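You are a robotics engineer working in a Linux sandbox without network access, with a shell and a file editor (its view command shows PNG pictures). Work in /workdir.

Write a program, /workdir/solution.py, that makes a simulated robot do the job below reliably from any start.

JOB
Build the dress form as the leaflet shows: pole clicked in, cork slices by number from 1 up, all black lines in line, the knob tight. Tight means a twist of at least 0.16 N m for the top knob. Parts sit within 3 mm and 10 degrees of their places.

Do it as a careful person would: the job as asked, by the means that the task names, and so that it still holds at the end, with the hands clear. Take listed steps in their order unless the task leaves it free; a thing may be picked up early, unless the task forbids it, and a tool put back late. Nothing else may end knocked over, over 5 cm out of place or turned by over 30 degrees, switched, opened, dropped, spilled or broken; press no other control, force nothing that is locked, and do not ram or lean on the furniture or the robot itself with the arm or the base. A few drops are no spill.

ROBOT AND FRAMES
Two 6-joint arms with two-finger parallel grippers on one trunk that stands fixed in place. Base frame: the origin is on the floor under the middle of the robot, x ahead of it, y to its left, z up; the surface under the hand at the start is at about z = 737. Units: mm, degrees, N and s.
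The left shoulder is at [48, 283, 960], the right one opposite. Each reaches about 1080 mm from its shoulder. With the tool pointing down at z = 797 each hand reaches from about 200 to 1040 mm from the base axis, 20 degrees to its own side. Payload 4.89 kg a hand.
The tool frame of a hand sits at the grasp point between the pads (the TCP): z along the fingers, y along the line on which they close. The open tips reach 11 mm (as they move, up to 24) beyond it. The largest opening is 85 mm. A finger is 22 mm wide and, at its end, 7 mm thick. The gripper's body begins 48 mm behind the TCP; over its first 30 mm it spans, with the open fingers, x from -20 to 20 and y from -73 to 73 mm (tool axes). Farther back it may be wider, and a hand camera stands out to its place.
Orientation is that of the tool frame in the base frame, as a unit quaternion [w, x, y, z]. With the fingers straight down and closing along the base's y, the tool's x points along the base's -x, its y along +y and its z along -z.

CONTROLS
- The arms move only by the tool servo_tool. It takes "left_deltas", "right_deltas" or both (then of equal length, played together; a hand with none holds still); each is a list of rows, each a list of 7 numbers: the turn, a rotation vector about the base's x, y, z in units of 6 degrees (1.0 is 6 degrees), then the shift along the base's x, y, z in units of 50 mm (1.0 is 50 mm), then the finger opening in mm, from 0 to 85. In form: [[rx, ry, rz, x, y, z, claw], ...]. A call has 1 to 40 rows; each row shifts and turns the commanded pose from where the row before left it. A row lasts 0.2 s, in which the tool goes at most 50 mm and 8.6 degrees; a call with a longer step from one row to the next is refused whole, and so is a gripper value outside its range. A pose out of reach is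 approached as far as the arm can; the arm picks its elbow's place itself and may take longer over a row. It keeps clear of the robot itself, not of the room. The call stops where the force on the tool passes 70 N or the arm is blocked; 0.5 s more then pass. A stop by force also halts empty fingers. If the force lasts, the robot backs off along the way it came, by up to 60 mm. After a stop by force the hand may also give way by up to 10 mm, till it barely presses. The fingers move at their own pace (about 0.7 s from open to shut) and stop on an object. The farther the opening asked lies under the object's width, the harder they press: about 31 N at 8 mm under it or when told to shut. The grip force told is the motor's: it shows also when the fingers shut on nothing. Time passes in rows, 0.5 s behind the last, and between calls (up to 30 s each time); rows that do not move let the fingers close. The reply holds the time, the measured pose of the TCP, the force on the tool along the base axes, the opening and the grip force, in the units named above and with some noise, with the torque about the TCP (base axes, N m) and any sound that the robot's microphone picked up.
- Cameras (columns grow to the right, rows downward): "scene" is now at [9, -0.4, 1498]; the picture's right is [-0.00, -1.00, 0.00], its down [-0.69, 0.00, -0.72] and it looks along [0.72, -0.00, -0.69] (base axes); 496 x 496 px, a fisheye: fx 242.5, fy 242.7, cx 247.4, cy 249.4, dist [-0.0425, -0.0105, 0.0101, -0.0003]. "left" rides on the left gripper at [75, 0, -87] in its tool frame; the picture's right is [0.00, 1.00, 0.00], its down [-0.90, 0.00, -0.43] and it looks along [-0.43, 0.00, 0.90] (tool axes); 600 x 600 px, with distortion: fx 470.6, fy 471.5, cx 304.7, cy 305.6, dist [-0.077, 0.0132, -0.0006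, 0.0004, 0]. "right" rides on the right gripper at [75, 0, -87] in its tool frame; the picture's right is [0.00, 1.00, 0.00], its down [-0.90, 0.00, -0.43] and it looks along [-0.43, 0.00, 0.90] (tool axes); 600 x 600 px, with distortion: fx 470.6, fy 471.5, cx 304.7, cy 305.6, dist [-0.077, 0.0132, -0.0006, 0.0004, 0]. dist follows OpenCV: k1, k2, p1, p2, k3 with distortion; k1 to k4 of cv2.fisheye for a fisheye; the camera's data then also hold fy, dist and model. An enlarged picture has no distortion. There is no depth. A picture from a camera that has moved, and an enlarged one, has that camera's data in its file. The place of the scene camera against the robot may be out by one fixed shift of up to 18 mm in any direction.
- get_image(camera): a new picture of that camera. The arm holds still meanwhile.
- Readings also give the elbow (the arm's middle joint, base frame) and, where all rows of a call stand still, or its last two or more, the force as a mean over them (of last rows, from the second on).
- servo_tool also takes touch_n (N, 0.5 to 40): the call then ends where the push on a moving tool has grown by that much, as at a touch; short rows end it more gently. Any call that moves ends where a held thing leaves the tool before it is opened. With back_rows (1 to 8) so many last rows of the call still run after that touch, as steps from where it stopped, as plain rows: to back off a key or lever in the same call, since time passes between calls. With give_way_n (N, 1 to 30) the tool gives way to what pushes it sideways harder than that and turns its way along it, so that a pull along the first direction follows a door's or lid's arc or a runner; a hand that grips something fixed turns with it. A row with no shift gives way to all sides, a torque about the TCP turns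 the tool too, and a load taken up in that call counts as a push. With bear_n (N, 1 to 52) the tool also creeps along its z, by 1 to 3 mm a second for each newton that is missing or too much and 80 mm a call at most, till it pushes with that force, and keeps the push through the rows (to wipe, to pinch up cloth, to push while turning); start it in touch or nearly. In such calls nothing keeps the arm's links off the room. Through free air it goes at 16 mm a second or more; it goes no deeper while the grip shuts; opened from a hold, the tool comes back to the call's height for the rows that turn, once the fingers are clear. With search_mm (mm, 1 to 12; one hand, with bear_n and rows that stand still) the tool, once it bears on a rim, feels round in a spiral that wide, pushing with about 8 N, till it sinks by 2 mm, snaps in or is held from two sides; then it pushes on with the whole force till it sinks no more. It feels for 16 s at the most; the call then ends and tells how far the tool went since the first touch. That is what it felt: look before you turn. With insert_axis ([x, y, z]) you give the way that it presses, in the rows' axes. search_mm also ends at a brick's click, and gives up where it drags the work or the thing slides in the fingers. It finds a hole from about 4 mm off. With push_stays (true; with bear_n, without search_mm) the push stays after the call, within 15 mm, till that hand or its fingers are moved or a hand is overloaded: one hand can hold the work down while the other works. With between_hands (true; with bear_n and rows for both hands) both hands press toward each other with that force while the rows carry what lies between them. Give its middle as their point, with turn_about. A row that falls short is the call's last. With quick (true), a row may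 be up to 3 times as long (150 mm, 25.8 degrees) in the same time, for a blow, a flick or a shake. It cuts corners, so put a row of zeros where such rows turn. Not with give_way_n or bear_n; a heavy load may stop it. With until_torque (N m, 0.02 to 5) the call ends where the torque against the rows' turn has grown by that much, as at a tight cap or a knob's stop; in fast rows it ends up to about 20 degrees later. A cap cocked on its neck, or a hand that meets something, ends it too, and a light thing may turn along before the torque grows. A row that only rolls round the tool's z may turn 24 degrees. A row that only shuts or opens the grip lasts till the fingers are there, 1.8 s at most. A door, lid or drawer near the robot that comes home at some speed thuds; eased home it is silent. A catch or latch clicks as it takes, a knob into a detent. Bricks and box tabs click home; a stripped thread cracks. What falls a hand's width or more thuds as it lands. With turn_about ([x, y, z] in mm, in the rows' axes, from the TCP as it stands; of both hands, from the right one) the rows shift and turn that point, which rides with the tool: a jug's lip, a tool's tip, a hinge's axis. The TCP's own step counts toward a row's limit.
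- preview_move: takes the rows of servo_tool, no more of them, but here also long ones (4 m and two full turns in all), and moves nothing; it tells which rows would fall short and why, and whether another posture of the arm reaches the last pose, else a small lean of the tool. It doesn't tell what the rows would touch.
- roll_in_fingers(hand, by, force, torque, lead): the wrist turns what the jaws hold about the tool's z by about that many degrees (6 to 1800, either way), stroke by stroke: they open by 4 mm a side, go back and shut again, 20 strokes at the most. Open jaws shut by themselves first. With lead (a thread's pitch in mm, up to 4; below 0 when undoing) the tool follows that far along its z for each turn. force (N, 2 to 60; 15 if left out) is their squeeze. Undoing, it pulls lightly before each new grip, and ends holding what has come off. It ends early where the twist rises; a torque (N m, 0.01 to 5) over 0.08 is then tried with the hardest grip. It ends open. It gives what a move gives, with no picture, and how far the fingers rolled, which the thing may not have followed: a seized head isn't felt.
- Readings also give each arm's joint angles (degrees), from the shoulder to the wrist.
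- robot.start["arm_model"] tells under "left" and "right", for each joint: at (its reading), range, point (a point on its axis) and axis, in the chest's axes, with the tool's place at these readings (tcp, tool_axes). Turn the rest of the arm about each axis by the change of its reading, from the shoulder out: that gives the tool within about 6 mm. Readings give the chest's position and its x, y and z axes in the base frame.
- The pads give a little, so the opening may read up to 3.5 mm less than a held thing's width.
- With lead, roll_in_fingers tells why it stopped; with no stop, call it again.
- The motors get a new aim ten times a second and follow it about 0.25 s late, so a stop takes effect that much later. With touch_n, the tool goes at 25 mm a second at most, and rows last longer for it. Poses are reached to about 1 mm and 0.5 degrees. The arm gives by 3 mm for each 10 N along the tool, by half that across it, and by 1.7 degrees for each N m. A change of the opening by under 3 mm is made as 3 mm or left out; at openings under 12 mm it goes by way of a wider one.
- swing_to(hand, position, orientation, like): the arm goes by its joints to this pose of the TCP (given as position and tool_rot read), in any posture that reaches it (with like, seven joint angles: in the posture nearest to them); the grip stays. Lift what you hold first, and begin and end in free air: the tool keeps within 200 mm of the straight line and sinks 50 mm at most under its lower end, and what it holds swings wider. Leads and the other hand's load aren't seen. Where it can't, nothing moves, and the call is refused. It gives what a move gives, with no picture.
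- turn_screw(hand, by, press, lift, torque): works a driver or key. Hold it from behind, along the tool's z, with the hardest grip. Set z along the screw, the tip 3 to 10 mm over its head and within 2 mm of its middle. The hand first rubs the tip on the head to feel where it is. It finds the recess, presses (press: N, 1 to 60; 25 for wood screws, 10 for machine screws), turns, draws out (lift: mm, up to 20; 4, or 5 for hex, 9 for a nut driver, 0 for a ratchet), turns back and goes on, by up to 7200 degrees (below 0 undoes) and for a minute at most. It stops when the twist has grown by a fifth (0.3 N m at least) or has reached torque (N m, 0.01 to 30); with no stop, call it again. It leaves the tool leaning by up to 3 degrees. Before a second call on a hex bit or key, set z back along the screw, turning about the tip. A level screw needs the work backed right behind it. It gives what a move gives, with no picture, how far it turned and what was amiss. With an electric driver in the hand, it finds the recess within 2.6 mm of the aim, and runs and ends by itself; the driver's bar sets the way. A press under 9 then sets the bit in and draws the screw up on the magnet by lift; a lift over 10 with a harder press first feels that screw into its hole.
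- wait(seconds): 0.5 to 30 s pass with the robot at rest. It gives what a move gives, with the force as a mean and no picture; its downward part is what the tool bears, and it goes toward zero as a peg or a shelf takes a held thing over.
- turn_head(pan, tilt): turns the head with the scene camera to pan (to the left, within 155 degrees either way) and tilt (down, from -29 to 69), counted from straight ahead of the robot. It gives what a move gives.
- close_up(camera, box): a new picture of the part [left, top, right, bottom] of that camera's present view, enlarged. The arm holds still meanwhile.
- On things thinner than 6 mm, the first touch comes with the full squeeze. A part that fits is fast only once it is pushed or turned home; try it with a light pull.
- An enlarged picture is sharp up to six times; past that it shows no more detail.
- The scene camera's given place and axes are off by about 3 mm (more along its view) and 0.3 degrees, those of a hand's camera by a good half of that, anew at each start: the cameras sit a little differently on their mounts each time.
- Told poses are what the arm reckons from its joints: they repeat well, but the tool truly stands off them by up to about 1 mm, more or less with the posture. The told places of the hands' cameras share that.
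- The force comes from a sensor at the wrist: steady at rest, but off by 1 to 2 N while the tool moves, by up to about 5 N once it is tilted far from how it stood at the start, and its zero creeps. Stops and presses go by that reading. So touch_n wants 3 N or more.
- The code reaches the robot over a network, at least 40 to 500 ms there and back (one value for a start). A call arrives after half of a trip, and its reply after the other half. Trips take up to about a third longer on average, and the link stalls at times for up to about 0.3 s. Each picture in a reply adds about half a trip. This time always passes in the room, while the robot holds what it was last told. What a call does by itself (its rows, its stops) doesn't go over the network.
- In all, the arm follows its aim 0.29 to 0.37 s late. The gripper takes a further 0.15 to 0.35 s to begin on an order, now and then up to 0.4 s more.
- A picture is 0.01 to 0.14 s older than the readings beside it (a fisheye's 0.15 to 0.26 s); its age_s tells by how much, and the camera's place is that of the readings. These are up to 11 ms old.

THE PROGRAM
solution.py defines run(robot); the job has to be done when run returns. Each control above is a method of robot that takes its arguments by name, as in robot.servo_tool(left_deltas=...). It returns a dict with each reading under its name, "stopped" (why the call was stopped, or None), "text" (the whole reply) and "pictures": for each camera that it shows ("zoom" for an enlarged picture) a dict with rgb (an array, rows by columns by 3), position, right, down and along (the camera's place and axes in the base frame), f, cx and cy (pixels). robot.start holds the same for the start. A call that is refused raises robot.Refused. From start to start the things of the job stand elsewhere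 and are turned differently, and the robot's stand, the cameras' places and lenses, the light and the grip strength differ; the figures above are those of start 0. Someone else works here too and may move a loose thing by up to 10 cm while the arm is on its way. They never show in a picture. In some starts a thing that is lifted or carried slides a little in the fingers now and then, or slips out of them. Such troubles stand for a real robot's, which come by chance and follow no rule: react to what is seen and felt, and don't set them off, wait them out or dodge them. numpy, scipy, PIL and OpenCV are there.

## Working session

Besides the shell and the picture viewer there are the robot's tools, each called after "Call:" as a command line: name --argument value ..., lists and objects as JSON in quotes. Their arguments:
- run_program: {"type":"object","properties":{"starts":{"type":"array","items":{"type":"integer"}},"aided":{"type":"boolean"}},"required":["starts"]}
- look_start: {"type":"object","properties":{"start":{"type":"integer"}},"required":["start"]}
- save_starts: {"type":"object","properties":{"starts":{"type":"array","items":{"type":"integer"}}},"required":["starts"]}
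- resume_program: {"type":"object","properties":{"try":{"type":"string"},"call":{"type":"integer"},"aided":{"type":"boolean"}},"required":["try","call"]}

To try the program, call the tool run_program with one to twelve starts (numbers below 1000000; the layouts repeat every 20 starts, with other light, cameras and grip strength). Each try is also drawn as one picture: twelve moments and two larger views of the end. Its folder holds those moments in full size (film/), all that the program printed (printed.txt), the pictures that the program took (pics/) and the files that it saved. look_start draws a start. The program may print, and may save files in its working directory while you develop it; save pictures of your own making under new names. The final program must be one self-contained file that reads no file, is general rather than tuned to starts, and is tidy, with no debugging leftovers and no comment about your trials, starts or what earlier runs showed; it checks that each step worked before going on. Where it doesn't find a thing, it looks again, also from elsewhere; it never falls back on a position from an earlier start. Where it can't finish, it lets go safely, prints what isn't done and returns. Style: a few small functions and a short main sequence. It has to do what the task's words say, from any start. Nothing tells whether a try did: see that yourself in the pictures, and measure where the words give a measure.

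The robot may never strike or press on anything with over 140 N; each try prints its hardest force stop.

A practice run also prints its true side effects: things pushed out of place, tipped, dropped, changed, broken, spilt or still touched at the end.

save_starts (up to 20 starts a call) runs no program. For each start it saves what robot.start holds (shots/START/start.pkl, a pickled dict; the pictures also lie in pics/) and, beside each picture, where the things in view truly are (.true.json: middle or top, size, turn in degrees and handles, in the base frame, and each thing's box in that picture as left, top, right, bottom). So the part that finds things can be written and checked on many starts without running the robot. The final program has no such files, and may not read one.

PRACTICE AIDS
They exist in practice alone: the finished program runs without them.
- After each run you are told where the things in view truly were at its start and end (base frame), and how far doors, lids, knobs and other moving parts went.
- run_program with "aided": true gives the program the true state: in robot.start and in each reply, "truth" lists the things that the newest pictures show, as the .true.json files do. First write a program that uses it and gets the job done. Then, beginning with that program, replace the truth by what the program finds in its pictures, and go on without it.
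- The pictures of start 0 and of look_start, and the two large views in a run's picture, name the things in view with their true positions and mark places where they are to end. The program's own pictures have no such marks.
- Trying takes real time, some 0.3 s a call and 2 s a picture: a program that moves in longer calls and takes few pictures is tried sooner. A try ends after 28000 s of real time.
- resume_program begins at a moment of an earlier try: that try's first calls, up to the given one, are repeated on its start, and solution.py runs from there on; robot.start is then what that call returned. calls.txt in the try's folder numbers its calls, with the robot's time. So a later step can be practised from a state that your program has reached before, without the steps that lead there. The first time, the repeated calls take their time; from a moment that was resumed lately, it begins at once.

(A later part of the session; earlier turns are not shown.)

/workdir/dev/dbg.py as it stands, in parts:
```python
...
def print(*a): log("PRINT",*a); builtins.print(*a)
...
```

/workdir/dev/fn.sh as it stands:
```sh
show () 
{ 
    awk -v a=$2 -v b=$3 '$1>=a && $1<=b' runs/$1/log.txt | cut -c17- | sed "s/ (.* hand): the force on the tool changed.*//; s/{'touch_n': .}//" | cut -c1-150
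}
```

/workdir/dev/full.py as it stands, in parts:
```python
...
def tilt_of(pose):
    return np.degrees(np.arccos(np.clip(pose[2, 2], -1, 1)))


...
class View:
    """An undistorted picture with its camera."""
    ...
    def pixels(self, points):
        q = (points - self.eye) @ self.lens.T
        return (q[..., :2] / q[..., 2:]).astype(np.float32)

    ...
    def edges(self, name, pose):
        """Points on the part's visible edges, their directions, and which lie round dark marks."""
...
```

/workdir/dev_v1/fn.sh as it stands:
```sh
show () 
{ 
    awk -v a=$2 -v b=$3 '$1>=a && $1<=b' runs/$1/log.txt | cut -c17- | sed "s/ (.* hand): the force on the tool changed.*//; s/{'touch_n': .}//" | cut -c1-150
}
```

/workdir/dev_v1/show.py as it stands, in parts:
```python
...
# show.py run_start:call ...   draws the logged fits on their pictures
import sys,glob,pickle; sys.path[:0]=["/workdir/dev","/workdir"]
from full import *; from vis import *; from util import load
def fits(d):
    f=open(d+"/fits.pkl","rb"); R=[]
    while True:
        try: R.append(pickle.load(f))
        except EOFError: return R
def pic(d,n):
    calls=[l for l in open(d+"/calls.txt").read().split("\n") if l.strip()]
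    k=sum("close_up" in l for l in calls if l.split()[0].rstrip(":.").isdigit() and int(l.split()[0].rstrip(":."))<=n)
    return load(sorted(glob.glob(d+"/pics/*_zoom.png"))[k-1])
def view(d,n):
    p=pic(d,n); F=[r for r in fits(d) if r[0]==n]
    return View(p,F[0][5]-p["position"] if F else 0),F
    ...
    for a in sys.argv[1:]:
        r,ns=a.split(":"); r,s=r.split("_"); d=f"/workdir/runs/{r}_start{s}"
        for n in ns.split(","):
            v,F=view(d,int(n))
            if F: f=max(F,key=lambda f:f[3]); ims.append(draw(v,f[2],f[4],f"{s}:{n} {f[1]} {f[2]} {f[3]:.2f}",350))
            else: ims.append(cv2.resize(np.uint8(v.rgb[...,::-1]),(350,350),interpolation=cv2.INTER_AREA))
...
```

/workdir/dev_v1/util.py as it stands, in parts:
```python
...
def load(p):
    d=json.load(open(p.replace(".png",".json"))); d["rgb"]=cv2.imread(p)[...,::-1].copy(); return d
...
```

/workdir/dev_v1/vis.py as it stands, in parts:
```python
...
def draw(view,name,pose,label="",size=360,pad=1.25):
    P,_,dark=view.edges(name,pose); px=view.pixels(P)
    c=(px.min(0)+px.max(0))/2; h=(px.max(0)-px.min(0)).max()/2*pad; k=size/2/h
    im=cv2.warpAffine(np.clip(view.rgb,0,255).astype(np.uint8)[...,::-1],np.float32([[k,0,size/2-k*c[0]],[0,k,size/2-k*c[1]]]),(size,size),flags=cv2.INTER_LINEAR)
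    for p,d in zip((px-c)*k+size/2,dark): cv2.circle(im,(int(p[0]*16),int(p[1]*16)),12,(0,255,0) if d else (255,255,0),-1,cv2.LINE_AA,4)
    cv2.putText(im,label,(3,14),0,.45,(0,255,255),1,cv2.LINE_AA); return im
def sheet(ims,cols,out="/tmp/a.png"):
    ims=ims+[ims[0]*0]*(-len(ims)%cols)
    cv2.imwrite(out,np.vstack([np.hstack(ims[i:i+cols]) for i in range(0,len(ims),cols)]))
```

Call:
run_program --starts '[3,5,6,9]' --aided true

```text
start 3: the program ran to its end; ended at 3079 s after 1135 calls; force stops 0; side effects: none; picture: runs/016_start3/film.png
truly, at the start (base frame, mm): form foot middle [794.0, -80.0, 763.0], turned -96.0 degrees; wooden collar middle [816.0, 385.0, 761.0], turned 18.0 degrees; cork slice middle [770.0, -243.0, 761.0], turned -87.0 degrees; cork slice middle [911.0, 282.0, 761.0], turned 58.0 degrees; cork slice middle [610.0, -361.0, 761.0], turned -10.0 degrees; cork slice middle [620.0, 49.0, 761.0], turned -39.0 degrees; cork slice middle [629.0, 279.0, 761.0], turned 99.0 degrees; cork slice middle [638.0, -212.0, 761.0], turned 63.0 degrees; cork slice middle [712.0, -384.0, 761.0], turned 100.0 degrees; cork slice middle [765.0, 73.0, 761.0], turned -90.0 degrees; cork slice middle [871.0, -250.0, 761.0], turned -83.0 degrees; cork slice middle [775.0, 205.0, 761.0], turned -98.0 degrees; cork slice middle [878.0, 67.0, 761.0], turned -87.0 degrees; neck piece middle [671.0, 349.0, 754.0], turned 90.0 degrees; flat pole middle [868.0, -439.0, 887.0], turned -93.0 degrees; top knob middle [682.0, -468.0, 765.0], turned 29.0 degrees
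truly, at the end (base frame, mm): form foot middle [794.0, -80.0, 763.0], turned -96.0 degrees; wooden collar middle [794.0, -80.0, 801.0], turned -96.0 degrees; cork slice middle [1132.0, -428.0, 751.0], turned 120.0 degrees; cork slice middle [911.0, 282.0, 761.0], turned 58.0 degrees; cork slice middle [608.0, -360.0, 761.0], turned -10.0 degrees; cork slice middle [620.0, 49.0, 761.0], turned -39.0 degrees; cork slice middle [629.0, 279.0, 761.0], turned 99.0 degrees; cork slice middle [636.0, -211.0, 761.0], turned 63.0 degrees; cork slice middle [710.0, -383.0, 761.0], turned 100.0 degrees; cork slice middle [765.0, 73.0, 761.0], turned -90.0 degrees; cork slice middle [881.0, -248.0, 761.0], turned -90.0 degrees; cork slice middle [775.0, 205.0, 761.0], turned -98.0 degrees; cork slice middle [878.0, 67.0, 761.0], turned -87.0 degrees; neck piece middle [671.0, 349.0, 754.0], turned 90.0 degrees; flat pole middle [794.0, -80.0, 895.0], turned -95.0 degrees; top knob middle [682.0, -467.0, 765.0], turned 30.0 degrees
Trouble with the pole: it slipped out of the fingers.
Trouble with the pole: the fingers missed the pole.
Trouble with the pole: the fingers missed the pole.
Trouble with the collar: it slipped out of the fingers.
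Trouble with slice 1: forced flip.
Trouble with slice 1: slice 1 could not be gripped.
Trouble with slice 1: slice 1 is nowhere to be seen.
Trouble with slice 1: no hand can get at slice 1.
Trouble with slice 1: no hand can get at slice 1.
Stopped because slice 1 is nowhere to be seen. Not on the form: slice 1, slice 2, slice 3, slice 4, slice 5, slice 6, slice 7, slice 8, slice 9, slice 10, slice 11, the neck, the knob.

start 5: the program ran to its end; ended at 616 s after 263 calls; force stops 0; side effects: none; picture: runs/016_start5/film.png
truly, at the start (base frame, mm): form foot middle [769.0, 48.0, 761.0], turned -85.0 degrees; wooden collar middle [721.0, 497.0, 758.0], turned 121.0 degrees; cork slice middle [781.0, -101.0, 758.0], turned -83.0 degrees; cork slice middle [883.0, 410.0, 758.0], turned 45.0 degrees; cork slice middle [628.0, -250.0, 758.0], turned 88.0 degrees; cork slice middle [625.0, 171.0, 758.0], turned -94.0 degrees; cork slice middle [629.0, 274.0, 758.0], turned 10.0 degrees; cork slice middle [631.0, -91.0, 758.0], turned -24.0 degrees; cork slice middle [778.0, -217.0, 758.0], turned -137.0 degrees; cork slice middle [756.0, 214.0, 758.0], turned -87.0 degrees; cork slice middle [882.0, -101.0, 758.0], turned -79.0 degrees; cork slice middle [758.0, 346.0, 758.0], turned -95.0 degrees; cork slice middle [869.0, 215.0, 758.0], turned -84.0 degrees; neck piece middle [794.0, 469.0, 761.0], turned -136.0 degrees; flat pole middle [891.0, -290.0, 885.0], turned -89.0 degrees; top knob middle [696.0, -265.0, 762.0], turned -118.0 degrees
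truly, at the end (base frame, mm): form foot middle [769.0, 48.0, 761.0], turned -85.0 degrees; wooden collar middle [721.0, 497.0, 758.0], turned 121.0 degrees; cork slice middle [732.0, -86.0, 758.0], turned -90.0 degrees; cork slice middle [883.0, 410.0, 758.0], turned 45.0 degrees; cork slice middle [629.0, -250.0, 758.0], turned 88.0 degrees; cork slice middle [625.0, 171.0, 758.0], turned -94.0 degrees; cork slice middle [629.0, 274.0, 758.0], turned 10.0 degrees; cork slice middle [631.0, -91.0, 758.0], turned -24.0 degrees; cork slice middle [778.0, -217.0, 758.0], turned -137.0 degrees; cork slice middle [756.0, 214.0, 758.0], turned -87.0 degrees; cork slice middle [903.0, -133.0, 758.0], turned -92.0 degrees; cork slice middle [758.0, 346.0, 758.0], turned -95.0 degrees; cork slice middle [869.0, 215.0, 758.0], turned -84.0 degrees; neck piece middle [794.0, 469.0, 761.0], turned -136.0 degrees; flat pole middle [870.0, -24.0, 753.0], turned 179.0 degrees; top knob middle [696.0, -265.0, 762.0], turned -118.0 degrees
Trouble with the pole: it slipped out of the fingers.
Trouble with the pole: the fingers missed the pole.
Trouble with the pole: the fingers missed the pole.
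Trouble with the pole: the fingers missed the pole.
Trouble with the pole: the fingers missed the pole.
Trouble with the pole: the fingers missed the pole.
Trouble with the pole: the fingers missed the pole.
Trouble with the pole: the fingers missed the pole.
Stopped because the pole could not be mounted. Not on the form: the pole, the collar, slice 1, slice 2, slice 3, slice 4, slice 5, slice 6, slice 7, slice 8, slice 9, slice 10, slice 11, the neck, the knob.

start 6: the program ran to its end; ended at 547 s after 251 calls; force stops 0; side effects: none; picture: runs/016_start6/film.png
truly, at the start (base frame, mm): form foot middle [765.0, 9.0, 751.0], turned -91.0 degrees; wooden collar middle [827.0, 410.0, 759.0], turned -24.0 degrees; cork slice middle [733.0, -143.0, 749.0], turned -90.0 degrees; cork slice middle [936.0, 366.0, 749.0], turned 32.0 degrees; cork slice middle [574.0, -261.0, 749.0], turned 44.0 degrees; cork slice middle [653.0, 166.0, 749.0], turned 26.0 degrees; cork slice middle [674.0, 280.0, 749.0], turned -50.0 degrees; cork slice middle [622.0, -133.0, 749.0], turned -90.0 degrees; cork slice middle [715.0, -274.0, 749.0], turned -104.0 degrees; cork slice middle [757.0, 171.0, 749.0], turned -93.0 degrees; cork slice middle [834.0, -154.0, 749.0], turned -86.0 degrees; cork slice middle [773.0, 303.0, 749.0], turned -101.0 degrees; cork slice middle [870.0, 160.0, 749.0], turned -90.0 degrees; neck piece middle [809.0, 463.0, 742.0], turned 81.0 degrees; flat pole middle [823.0, -344.0, 876.0], turned -96.0 degrees; top knob middle [661.0, -344.0, 753.0], turned 21.0 degrees
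truly, at the end (base frame, mm): form foot middle [764.0, 8.0, 751.0], turned -91.0 degrees; wooden collar middle [827.0, 410.0, 759.0], turned -24.0 degrees; cork slice middle [709.0, -135.0, 749.0], turned -90.0 degrees; cork slice middle [936.0, 366.0, 749.0], turned 32.0 degrees; cork slice middle [574.0, -261.0, 749.0], turned 44.0 degrees; cork slice middle [653.0, 166.0, 749.0], turned 26.0 degrees; cork slice middle [674.0, 280.0, 749.0], turned -50.0 degrees; cork slice middle [622.0, -133.0, 749.0], turned -90.0 degrees; cork slice middle [715.0, -274.0, 749.0], turned -104.0 degrees; cork slice middle [757.0, 171.0, 749.0], turned -93.0 degrees; cork slice middle [821.0, -256.0, 749.0], turned -90.0 degrees; cork slice middle [773.0, 303.0, 749.0], turned -101.0 degrees; cork slice middle [870.0, 160.0, 749.0], turned -90.0 degrees; neck piece middle [809.0, 463.0, 742.0], turned 81.0 degrees; flat pole middle [809.0, -99.0, 745.0], turned -20.0 degrees; top knob middle [661.0, -344.0, 753.0], turned 21.0 degrees
Trouble with the pole: it slipped out of the fingers.
Trouble with the pole: the fingers missed the pole.
Trouble with the pole: the fingers missed the pole.
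Trouble with the pole: the fingers missed the pole.
Trouble with the pole: the fingers missed the pole.
Trouble with the pole: the fingers missed the pole.
Trouble with the pole: the fingers missed the pole.
Trouble with the pole: the fingers missed the pole.
Stopped because the pole could not be mounted. Not on the form: the pole, the collar, slice 1, slice 2, slice 3, slice 4, slice 5, slice 6, slice 7, slice 8, slice 9, slice 10, slice 11, the neck, the knob.

start 9: the program ran to its end; ended at 389 s after 213 calls; force stops 0; side effects: df pole is still touched; picture: runs/016_start9/film.png
truly, at the start (base frame, mm): form foot middle [670.0, 45.0, 759.0], turned -96.0 degrees; wooden collar middle [785.0, 416.0, 767.0], turned 171.0 degrees; cork slice middle [636.0, -116.0, 757.0], turned -90.0 degrees; cork slice middle [846.0, 370.0, 757.0], turned -97.0 degrees; cork slice middle [483.0, -199.0, 757.0], turned 68.0 degrees; cork slice middle [537.0, 168.0, 757.0], turned -140.0 degrees; cork slice middle [540.0, 398.0, 757.0], turned 32.0 degrees; cork slice middle [462.0, -91.0, 754.0], turned -22.0 degrees; cork slice middle [590.0, -267.0, 757.0], turned -148.0 degrees; cork slice middle [660.0, 199.0, 757.0], turned -93.0 degrees; cork slice middle [736.0, -127.0, 757.0], turned -86.0 degrees; cork slice middle [690.0, 321.0, 757.0], turned 176.0 degrees; cork slice middle [773.0, 188.0, 757.0], turned -90.0 degrees; neck piece middle [703.0, 388.0, 760.0], turned -141.0 degrees; flat pole middle [725.0, -316.0, 884.0], turned -96.0 degrees; top knob middle [556.0, -335.0, 761.0], turned -96.0 degrees
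truly, at the end (base frame, mm): form foot middle [670.0, 45.0, 759.0], turned -96.0 degrees; wooden collar middle [785.0, 416.0, 767.0], turned 171.0 degrees; cork slice middle [630.0, -112.0, 757.0], turned -95.0 degrees; cork slice middle [846.0, 370.0, 757.0], turned -97.0 degrees; cork slice middle [483.0, -199.0, 757.0], turned 68.0 degrees; cork slice middle [537.0, 168.0, 757.0], turned -140.0 degrees; cork slice middle [540.0, 398.0, 757.0], turned 32.0 degrees; cork slice middle [462.0, -91.0, 754.0], turned -22.0 degrees; cork slice middle [590.0, -267.0, 757.0], turned -148.0 degrees; cork slice middle [660.0, 199.0, 757.0], turned -93.0 degrees; cork slice middle [736.0, -127.0, 757.0], turned -86.0 degrees; cork slice middle [690.0, 321.0, 757.0], turned 176.0 degrees; cork slice middle [773.0, 188.0, 757.0], turned -90.0 degrees; neck piece middle [703.0, 388.0, 760.0], turned -141.0 degrees; flat pole middle [666.0, -7.0, 910.0], turned 84.0 degrees; top knob middle [556.0, -335.0, 761.0], turned -96.0 degrees
Trouble with the pole: it slipped out of the fingers.
Trouble with the pole: the foot is not where it was expected.
Trouble with the pole: the foot is not where it was expected.
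Trouble with the pole: the foot is not where it was expected.
Trouble with the pole: the foot is not where it was expected.
Trouble with the pole: the foot is not where it was expected.
Trouble with the pole: the foot is not where it was expected.
Trouble with the pole: the foot is not where it was expected.
Stopped because the pole could not be mounted. Not on the form: the pole, the collar, slice 1, slice 2, slice 3, slice 4, slice 5, slice 6, slice 7, slice 8, slice 9, slice 10, slice 11, the neck, the knob.
```

```bash
cd /workdir; for s in 5 6 9; do echo == $s; n=$(grep -n "FORCED DROP pole" runs/016_start$s/log.txt | cut -d: -f1); tail -n +$n runs/016_start$s/log.txt | grep "pole\|TAKE\|SET_D\|stopped\|foot" | grep -v "PRINT\|!!" | head -22 | cut -c1-4,17- | sed "s/ (.* hand): the force on the tool changed.*//; s/{'touch_n': .}//" | cut -c1-140; done
```

```text
== 5
 75 FORCED DROP pole
 76 PRESS_HOME pole
 79   FIT press_home pole top 0.26 [786.3  23.5 936.7] [-88.3   0.    0. ] moved [ 18.3 -21.9   0. ] 
 83 SEARCH pole
 85   FIT search pole top 0.57 [ 870.7 -304.   928.7] [90.4  0.   0. ] moved [-17.6 -11.    0. ] 
 85 TAKE pole right [ 878.5 -293.2  848.1] [-179.4   45.   180. ] w14/44
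 92 PRESS_HOME pole
 95   FIT press_home pole top 0.29 [776.6  43.5 936.7] [-92.5   0.    0. ] moved [ 8.7 -1.9  0. ] 
 99 SEARCH pole
101   FIT search pole top 0.55 [ 880.9 -304.3  928.7] [90.7  0.   0. ] moved [ -7.4 -11.3   0. ] 
103   FIT search pole 0.96 [ 833.8 -156.9  760.3] [176.1  15.2  94.7] moved [ 113.8 -114.9    2.6] err [ 1.8 -0.9 -3.2] yaw 1.1 tilt 94.5/94
103 TAKE pole left [842.8 -33.3 781.1] [-118.   -56.4 -151.8] w14/32
106   FIT take pole 0.77 [ 833.3 -154.4  764.5] [176.1  14.6  94.2] moved [-0.4  2.5  4.2] err [0.9 1.8 2. ] yaw 1.1 tilt 94.0/94
111 PRESS_HOME pole
113   FIT press_home pole top 0.32 [772.   45.6 936.7] [-91.   0.   0.] moved [4.1 0.2 0. ] 
117 SEARCH pole
119   FIT search pole top 0.33 [ 895.3 -294.9  928.7] [91.2  0.   0. ] moved [ 7.  -1.9  0. ] 
121   FIT search pole 0.95 [ 829.4 -154.   773.9] [-158.    74.1  119.2] moved [ 109.4 -112.    16.2] err [-0.2  1.   3. ] yaw 27.0 tilt 97.
121 SHIFT pole
121 TAKE 9 right [ 887.5 -132.9  777.3] [100.6 -25.  180. ] w57/75
127 SET_DOWN right:9 [ 50.00721     44.63701423 -20.16967795]
129    . r 7  [893.5, -163.9, 777.0] F [-0.3, -1.9, 2.1] w 50.8 34.4 stopped in row 7
== 6
 75 FORCED DROP pole
 76 PRESS_HOME pole
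 79   FIT press_home pole top 0.29 [747.9 -11.7 924. ] [-90.   0.   0.] moved [-13.7 -18.2   0. ] 
 83 SEARCH pole
 85   FIT search pole top 0.55 [ 808.9 -355.3  916. ] [83.8  0.   0. ] moved [ -9.9 -10.2   0. ] 
 87   FIT search pole 0.95 [ 763.9 -225.9  733.5] [156.5  61.8  86.1] moved [  81.9 -133.9  -11.5] err [ 0.9 -1.1 -7.2] yaw 176.5 tilt 88.2/
 87 SHIFT pole
 87 TAKE 9 right [ 833.1 -159.8  764.6] [ 94.2 -25.  180. ] w57/75
 93 SET_DOWN right:9 [50.68918647 48.17764463  3.0856009 ]
 95    . r 7  [822.6, -257.4, 764.9] F [-0.4, -0.6, 1.0] w 56.4 32.6 stopped in row 7
104 SHIFT pole
104 TAKE 1 right [ 732.3 -145.2  761.4] [ 90.2   0.  180. ] w59/77
110 SET_DOWN right:1 [-26.71382392  64.60205062   3.59814764]
112    . r 7  [708.8, -134.4, 761.4] F [-0.2, -0.2, 0.6] w 57.6 32.6 stopped in row 7
121 SHIFT pole
121 NUDGE pole
121 PUSH right:None pole [836.   52.1 767.8] [-10.   0. 180.] [825.6  -7.  767.8] [-10.   0. 180.] 6
124    . r 10  [831.8, 25.8, 769.9] F [-0.7, -2.6, 3.1] w 0.0 23.8 stopped in row 7
129 SEARCH pole
131   FIT search pole top 0.35 [ 815.3 -362.3  916. ] [84.4  0.   0. ] moved [ -3.5 -17.2   0. ] 
133   FIT search pole 0.96 [ 764.7 -226.4  733.1] [159.8   7.7  88.1] moved [  94.7 -102.4  -11.9] err [ 1.4 -1.5 -7.4] yaw 179.8 tilt 88.1/
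133 TAKE pole left [810.9 -96.  767.4] [-120.3  -52.4 -167.4] w14/32
== 9
 71 FORCED DROP pole
 72 PRESS_HOME pole
 75   FIT press_home pole top 0.32 [674.5  39.8 933.8] [-95.2   0.    0. ] moved [ 3.2 -3.9  0. ] 
 79 SEARCH pole
 81   FIT search pole top 0.54 [ 713.4 -328.4  925.8] [84.2  0.   0. ] moved [ -7.5 -11.7   0. ] 
 87   FIT search pole 0.89 [791.2  40.9 755. ] [-42.   83.   80.3] moved [233.2 192.9   0.3] err [-14.5 -21.3   2.8] yaw -126.0 tilt 88.8/94
 87 TAKE pole left [732.3 -50.3 766.7] [ 67.1 -53.2 168.4] w8/26
 90   FIT take pole 0.74 [792.3  39.7 753.9] [-64.7  82.3  58.1] moved [ 1.1 -1.1 -1.1] err [-14.7 -21.3   8.4] yaw -148.7 tilt 86.0/94
 94 SEAT_POLE left:pole
 96   FIT feed_pole foot 0.44 [670.   44.8 738.3] [-94.3   0.    0. ] moved [-1.2  1.1  0.6] err [ 0.  -0.2 -0.7] yaw 1.7 tilt 0.0/0
 97   FIT feed_pole pole end 0.83 [675.8  61.5 794.7] [-95.7   0.5   0.3] moved [ 2.5 16.   0. ] err [  3.7  25.4 -93.8] yaw -179.7 tilt 0.6
 98 LOWER left:pole 758.3378096317944
100    . l 6  [669.2, 38.4, 896.7] F [-1.0, 0.3, -0.6] w 8.0 37.0 stopped in row 2
103    . l 6  [668.3, 37.0, 896.4] F [-0.4, -0.5, 1.1] w 8.0 36.6 stopped in row 2
106    . l 6  [668.3, 36.5, 896.0] F [-0.8, -1.3, 0.4] w 8.0 37.2 stopped in row 2
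109    . l 6  [667.4, 36.1, 895.8] F [-0.8, -1.1, 0.0] w 8.0 36.2 stopped in row 2
112    . l 6  [667.5, 35.1, 895.7] F [-0.7, -1.1, 0.7] w 8.0 37.2 stopped in row 2
115    . l 6  [667.7, 35.1, 895.5] F [-1.2, -0.8, 0.4] w 8.0 36.9 stopped in row 2
118    . l 6  [666.4, 34.3, 895.3] F [-0.8, -0.2, 0.7] w 8.0 36.7 stopped in row 2
121    . l 6  [666.3, 33.7, 895.1] F [-0.3, -0.7, 0.4] w 8.0 37.0 stopped in row 2
124    . l 6  [666.5, 33.2, 894.9] F [-1.0, -0.1, 0.6] w 8.0 36.7 stopped in row 2
127    . l 6  [665.4, 32.2, 894.3] F [-0.4, -0.8, 0.9] w 8.0 36.7 stopped in row 3
```

```bash
cd /workdir; cat > dev/whole.py <<'EOF'
import sys; sys.path[:0]=["/workdir/dev","/workdir"]
from show import *
ims=[]
for a in sys.argv[1:]:
  r,ns=a.split(":"); r,s=r.split("_"); d=f"/workdir/runs/{r}_start{s}"
  for n in map(int,ns.split(",")):
    v,F=view(d,n); im=np.uint8(v.rgb[...,::-1]).copy(); t=""
    if F:
        f=max(F,key=lambda f:f[3]); t=f"{f[2]} {f[3]:.2f}"
        for p in v.pixels(v.edges(f[2],f[4])[0]): cv2.circle(im,(int(p[0]),int(p[1])),1,(255,0,255),-1)
    im=cv2.resize(im,(350,350),interpolation=cv2.INTER_AREA); cv2.putText(im,f"{s}:{n} {t}",(4,16),0,.5,(0,255,255)); ims.append(im)
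sheet(ims,min(4,len(ims)))
EOF
python3 dev/whole.py 016_5:85,103,106,121 016_9:87,90,97 016_6:133; . dev/fn.sh; show 016_start5 105 111; show 016_start6 134 141
```

```text
   . l 19  [837.4, 28.6, 815.7] F [0.9, -1.2, 0.2] w 31.6 0.0 
  FIT take pole 0.77 [ 833.3 -154.4  764.5] [176.1  14.6  94.2] moved [-0.4  2.5  4.2] err [0.9 1.8 2. ] yaw 1.1 tilt 94.0/94
   . l 2  [839.1, 8.2, 809.0] F [1.3, -1.2, 0.1] w 31.6 0.0 
   . l 7  [842.5, -30.7, 786.5] F [1.3, -1.1, -0.1] w 31.6 0.1 
   . l 1  [842.4, -30.7, 786.5] F [1.4, -1.0, -0.1] w 0.0 28.0 
   . l 1  [842.4, -30.7, 786.5] F [1.3, -0.7, 0.0] w 32.0 0.0 
   . l 3  [837.3, 29.3, 821.7] F [0.9, -0.8, 0.1] w 32.0 0.1 
  !! take the fingers missed the pole
PRINT Trouble with the pole: the fingers missed the pole.
PRESS_HOME pole
   . r 12  [399.5, -300.3, 1299.6] F [-0.3, -0.4, -0.5] w 85.2 0.1 
   . l 17  [823.3, -41.2, 808.8] F [-0.1, -1.2, -2.3] w 31.6 0.0 
  FIT take pole 0.85 [ 762.8 -225.1  744.2] [159.8   6.3  89.4] moved [-1.9  1.3 11.1] err [ 0.  -0.3  0.7] yaw 179.8 tilt 89.4/90
   . l 2  [821.1, -59.4, 802.0] F [0.1, -1.1, -3.1] w 31.6 0.1 
   . l 7  [810.7, -94.1, 775.3] F [0.2, -0.8, -3.2] w 31.6 0.1 
   . l 1  [810.7, -94.1, 775.2] F [0.2, -0.8, -3.0] w 0.0 26.6 
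   . l 1  [810.7, -94.1, 775.2] F [0.2, -0.8, -2.9] w 31.9 0.0 
   . l 3  [825.7, -39.3, 815.9] F [-0.3, -1.5, -3.0] w 31.9 0.1 
  !! take the fingers missed the pole
PRINT Trouble with the pole: the fingers missed the pole.
PRESS_HOME pole
```

View /tmp/a.png

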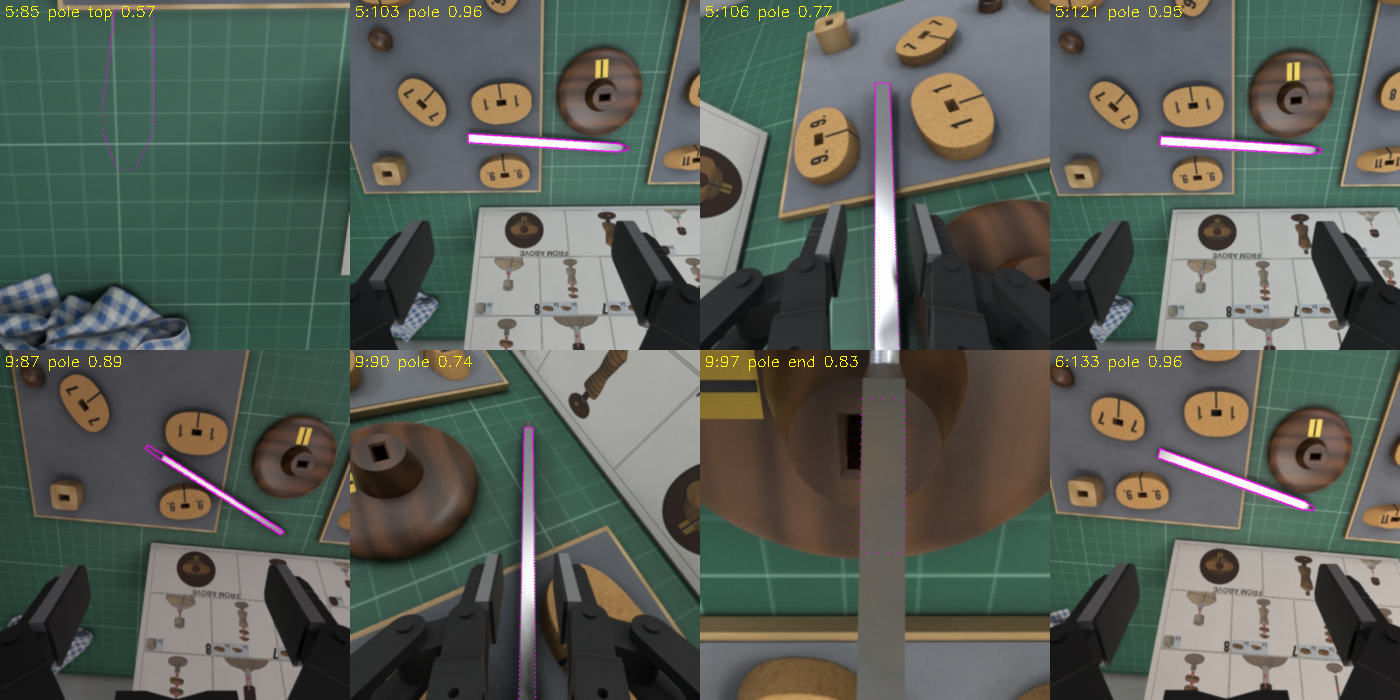

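```bash
cd /workdir; s=3; n=$(grep -n "FORCED FLIP" runs/016_start$s/log.txt | cut -d: -f1); tail -n +$n runs/016_start$s/log.txt | grep "FIT [a-z_]* 1 \|TAKE\|SET_D\|stopped\|PUSH\|PRINT" | head -42 | cut -c1-4,17- | sed "s/ (.* hand): the force on the tool changed.*//; s/{'touch_n': .}//; s/moved \[[^]]*\]//" | cut -c1-130; grep -A22 "PRESS_HOME" runs/016_start3/log.txt | grep -B8 -A2 "snap\|click" | cut -c1-4,17-150
```

```text
210 SET_DOWN right:1
212    . r 7  [1008.3, -456.0, 789.7] F [-2.0, -2.3, 0.5] w 57.5 43.3 stopped in row 7
215 PRINT Trouble with slice 1: forced flip.
218   FIT check_seated 1 0.19 [797.3 -82.8 810.8] [-98.1   0.    0. ]  err [-196.   358.9   67.8] yaw 130.9 tilt 0.0/180
224   FIT search 1 0.87 [ 994.  -443.1  759.1] [ 132.7   -1.1 -174.1]  err [-0.5 -0.4 -0. ] yaw 1.7 tilt 174.0/180
224 TAKE 1 right [ 991.4 -436.6  769.5] [-39.5 -52.4 170.3] w59/77
226   FIT take 1 0.85 [ 994.1 -444.2  751.8] [ 131.3    9.6 -179.3]  err [ 1.2 -2.2 -7.1] yaw 0.3 tilt 170.4/180
226 TAKE 1 right [1000.8 -449.   767.5] [-48.4 -34.6 179.2] w59/77
228   FIT take 1 0.99 [ 994.6 -442.4  757.5] [ 131.     4.2 -165.3]  err [-0.3 -1.2 -1.6] yaw 0.0 tilt 164.8/180
228 PUSH right:None 1 [1020.9 -506.1  773.5] [ 30. -40. 180.] [ 990.9 -454.2  773.5] [ 30. -40. 180.] 6
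232    . r 10  [991.4, -455.0, 773.7] F [-1.5, -1.3, -1.5] w 0.0 32.0 stopped in row 10
239   FIT search 1 0.85 [ 983.3 -402.7  756.6] [ 136.5    0.9 -179.9]  err [ 1.6 -0.6 -2.4] yaw -0.5 tilt 179.1/180
239 TAKE 1 right [ 981.9 -399.   768.8] [-43.4 -25.9 179.9] w59/77
241   FIT take 1 0.99 [ 983.7 -401.3  757.7] [ 136.7    1.  -164.8]  err [ 0.5 -0.7 -1.5] yaw -0.3 tilt 164.8/180
241 PUSH right:None 1 [1029.7 -452.1  773.5] [ 50. -40. 180.] [ 983.8 -413.5  773.5] [ 50. -40. 180.] 6
251   FIT search 1 0.76 [ 958.1 -359.9  758.2] [ 127.3   -1.4 -173.7]  err [ 0.6 -0.2 -1. ] yaw 1.3 tilt 173.5/180
253   FIT search 1 0.80 [ 957.6 -360.1  757.5] [ 126.4   -0.4 -175.5]  err [ 0.4 -0.5 -1.6] yaw 0.4 tilt 175.5/180
253 PUSH right:None 1 [ 906.4 -315.9  781.7] [-130.    0.  180.] [ 952.4 -354.4  781.7] [-130.    0.  180.] 6
256    . r 10  [926.9, -332.7, 783.2] F [1.1, 0.0, 3.6] w 0.0 33.1 stopped in row 6
263   FIT search 1 0.82 [ 963.6 -364.9  760.4] [ 127.4   -2.7 -172.5]  err [-0.2 -0.3  1.2] yaw 2.4 tilt 172.0/180
263 PUSH right:None 1 [ 912.2 -320.9  781.7] [-130.    0.  180.] [ 958.1 -359.5  781.7] [-130.    0.  180.] 6
266    . r 10  [942.2, -346.9, 783.0] F [0.7, -0.2, 1.7] w 0.0 34.1 stopped in row 8
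273   FIT search 1 0.87 [ 972.4 -372.7  758.1] [ 126.    -0.9 -174.6]  
273 PUSH right:None 1 [ 931.6 -317.9  773.5] [ 30. -40. 180.] [ 961.6 -369.9  773.5] [ 30. -40. 180.] 6
277 PRINT Trouble with slice 1: slice 1 could not be gripped.
280   FIT check_seated 1 0.22 [793.8 -80.6 822. ] [-92.8   0.    0. ]  err [-207.5  330.3   79. ] yaw 138.2 tilt 0.0/180
286   FIT search 1 0.87 [1002.2 -412.1  759.8] [ 130.5   -1.5 -173.8]  err [-0.4 -0.5  0.6] yaw 1.5 tilt 173.6/180
286 PUSH right:None 1 [1029.  -474.9  773.5] [ 30. -40. 180.] [ 999.  -422.9  773.5] [ 30. -40. 180.] 6
296   FIT search 1 0.85 [ 992.1 -369.7  756.6] [ 134.9    0.2 -174. ]  err [ 0.7 -1.1 -2.6] yaw 0.9 tilt 174.0/180
296 PUSH right:None 1 [ 935.  -332.2  773.5] [ 50. -40. 180.] [ 980.9 -370.8  773.5] [ 50. -40. 180.] 6
306   FIT search 1 0.87 [1034.1 -390.5  755.4] [126.9   1.3 179.6]  
306 PUSH right:None 1 [ 977.7 -352.6  773.5] [ 50. -40. 180.] [1023.6 -391.1  773.5] [ 50. -40. 180.] 6
316   FIT search 1 0.90 [1073.5 -410.1  756.2] [ 120.5    1.  -179.9]  
316 PUSH right:None 1 [1006.3 -384.4  773.5] [-20. -40. 180.] [1062.7 -404.9  773.5] [-20. -40. 180.] 6
319    . r 10  [1046.0, -399.1, 774.1] F [-2.0, -2.0, -1.1] w 0.0 27.1 stopped in row 9
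326   FIT search 1 0.90 [1102.8 -420.5  756.7] [ 120.7    0.5 -179.5]  err [ 1.2 -0.7 -2.4] yaw -0.3 tilt 179.3/180
326 PUSH right:None 1 [1035.5 -394.7  773.5] [-20. -40. 180.] [1091.9 -415.2  773.5] [-20. -40. 180.] 6
329    . r 10  [1075.7, -408.9, 773.8] F [-1.9, -1.8, -1.3] w 0.0 32.0 stopped in row 9
345   FIT search 1 0.79 [768.4  76.4 752.6] [ -94.1  -22.5 -161. ]  err [-362.8  501.2   -5.9] yaw 145.9 tilt 150.9/180
362   FIT search 1 0.73 [ 887.5 -251.7  752.8] [ -87.    10.6 -177.7]  err [-246.   177.7   -6.1] yaw 153.0 tilt 169.2/180
367   FIT search 1 0.80 [768.4  64.7 753.9] [ -85.6   26.8 -161.2]  err [-363.   496.4   -4.3] yaw 154.4 tilt 147.7/180
394   FIT search 1 0.80 [ 613.6 -362.1  740.1] [ 170.4  -20.3 -173.3]  err [-521.1   67.1  -18.5] yaw 50.4 tilt 158.7/180
138    . r 12  [772.2, -67.2, 1076.7] F [0.4, -0.9, 0.7] w 84.7 0.0 
139   FIT press_home pole top 0.77 [793.  -80.7 938. ] [-96.4   0.    0. ] moved [-0.4 -0.4  0. ] 
140    . r 2  [792.2, -81.6, 1077.8] F [0.8, -0.4, 0.1] w 0.0 27.9 
141    . r 5 {'touch_n': 4} [793.3, -80.6, 1054.6] F [1.4, -0.2, 1.3] w 0.0 35.2 stopped in row 5 (right hand): the force on the tool chan
142    . r 1  [793.4, -80.7, 1054.5] F [1.0, -0.5, 3.2] w 0.0 35.2 
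143    . r 1  [793.4, -80.6, 1054.4] F [1.1, -0.5, 6.9] w 0.0 34.7 
144    . r 1  [793.5, -80.5, 1054.3] F [0.8, -0.4, 10.2] w 0.0 34.7 
145    . r 1  [793.6, -80.4, 1054.1] F [0.8, -0.2, 13.1] w 0.0 35.3 
146    . r 1  [793.5, -80.1, 1053.3] F [-0.2, -0.1, 15.4] w 0.0 35.0 heard: snap
147    . r 1  [793.6, -80.0, 1053.5] F [0.4, 0.2, 0.9] w 0.0 34.6 
148    . r 2  [792.1, -81.1, 1082.4] F [0.1, 0.4, 0.3] w 0.0 27.6 
```

```bash
cd /workdir; python3 dev/whole.py 016_3:224,228,253,139; grep -h "pole top" runs/016_start*/log.txt | awk '{printf "%s ",$8}'
```

```text
0.75 0.34 0.41 0.37 0.57 0.32 0.39 0.77 0.81 0.26 0.57 0.29 0.55 0.32 0.33 0.43 0.38 0.44 0.37 0.42 0.50 0.27 0.41 0.34 0.31 0.28 0.78 0.29 0.55 0.35 0.30 0.31 0.36 0.36 0.32 0.37 0.32 0.57 0.32 0.40 0.32 0.37 0.32 0.76 0.32 0.54 
```

View /tmp/a.png

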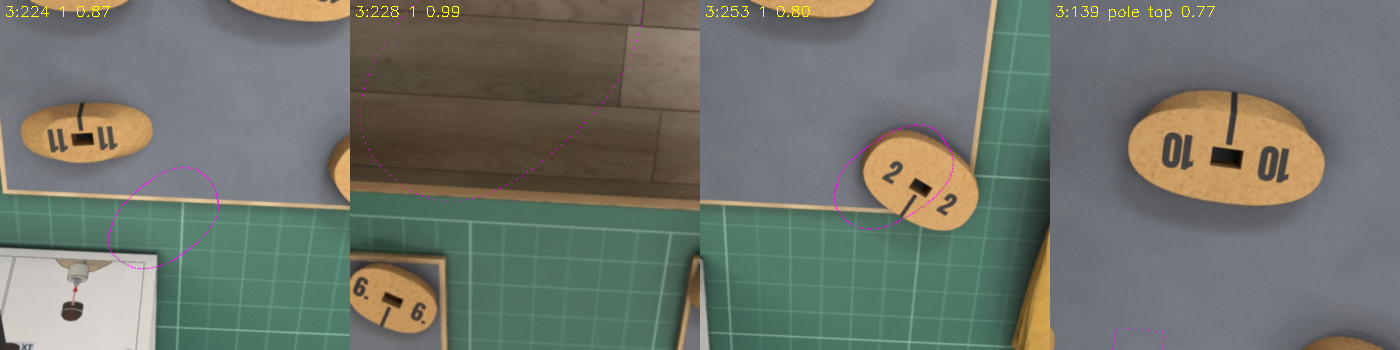

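```bash
cd /workdir; ls runs/016_start3/pics/*.png | wc -l; python3 - <<'EOF'
import sys,json; sys.path[:0]=['dev','.']
from show import *
d="runs/016_start3"; P=[(np.array(json.load(open(j))["position"]),j) for j in sorted(glob.glob(d+"/pics/*_zoom.json"))]
ims=[]
for f in fits(d):
    if f[2]==1 and tilt_of(f[4])>90 and f[4][0,3]>950 and f[3]>.75:
        e,j=min(P,key=lambda p:np.linalg.norm(p[0]-f[5]))
        if np.linalg.norm(e-f[5])<3.5 and len(ims)<4:
            p=load(j[:-4]+"png"); v=View(p,f[5]-e); ims.append(draw(v,1,f[4],f"{f[0]} {f[3]:.2f}",350)); print(f[0],j)
sheet(ims,4)
EOF
```

```text
461Traceback (most recent call last):
  File "<stdin>", line 10, in <module>
  File "/workdir/dev/vis.py", line 9, in sheet
    ims=ims+[ims[0]*0]*(-len(ims)%cols)
             ~~~^^^
IndexError: list index out of range
```

View /tmp/a.png

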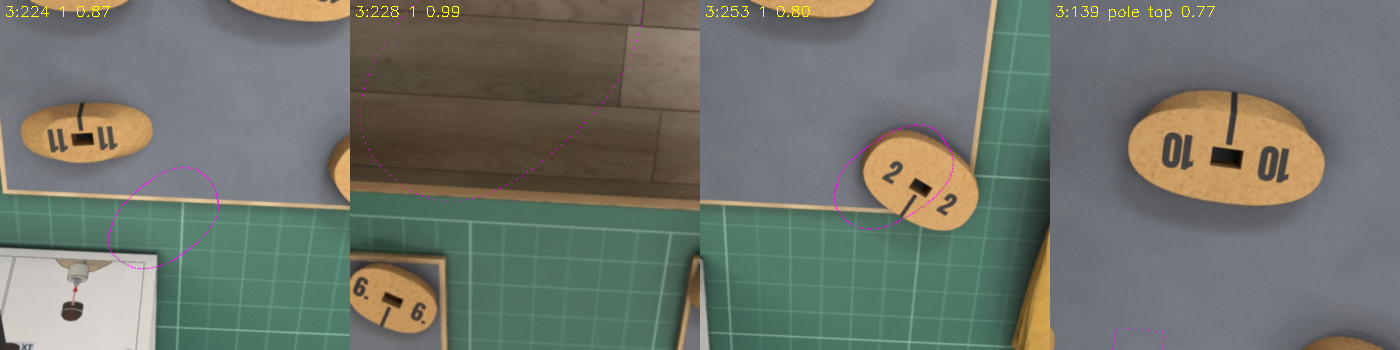

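```bash
cd /workdir; ls runs/016_start3/pics/*.png | sed 's/.*\///' | sort -n | sed -n '1,6p;100,102p;455,461p' | tr '\n' ' '; grep -c close_up runs/016_start3/calls.txt; sed -i 's|sorted(glob.glob(d+"/pics/\*_zoom.png"))|sorted(glob.glob(d+"/pics/*_zoom.png"),key=lambda s:int(s.split("/")[-1].split("_")[0]))|' dev/show.py; python3 dev/show.py 016_3:224,228,253,139
```

```text
000_left.png 000_right.png 000_scene.png 005_zoom.png 006_zoom.png 007_zoom.png 313_zoom.png 316_zoom.png 323_zoom.png 1192_zoom.png 1194_zoom.png 1197_zoom.png 1199_zoom.png 1201_zoom.png 1203_zoom.png 1205_zoom.png 458
```

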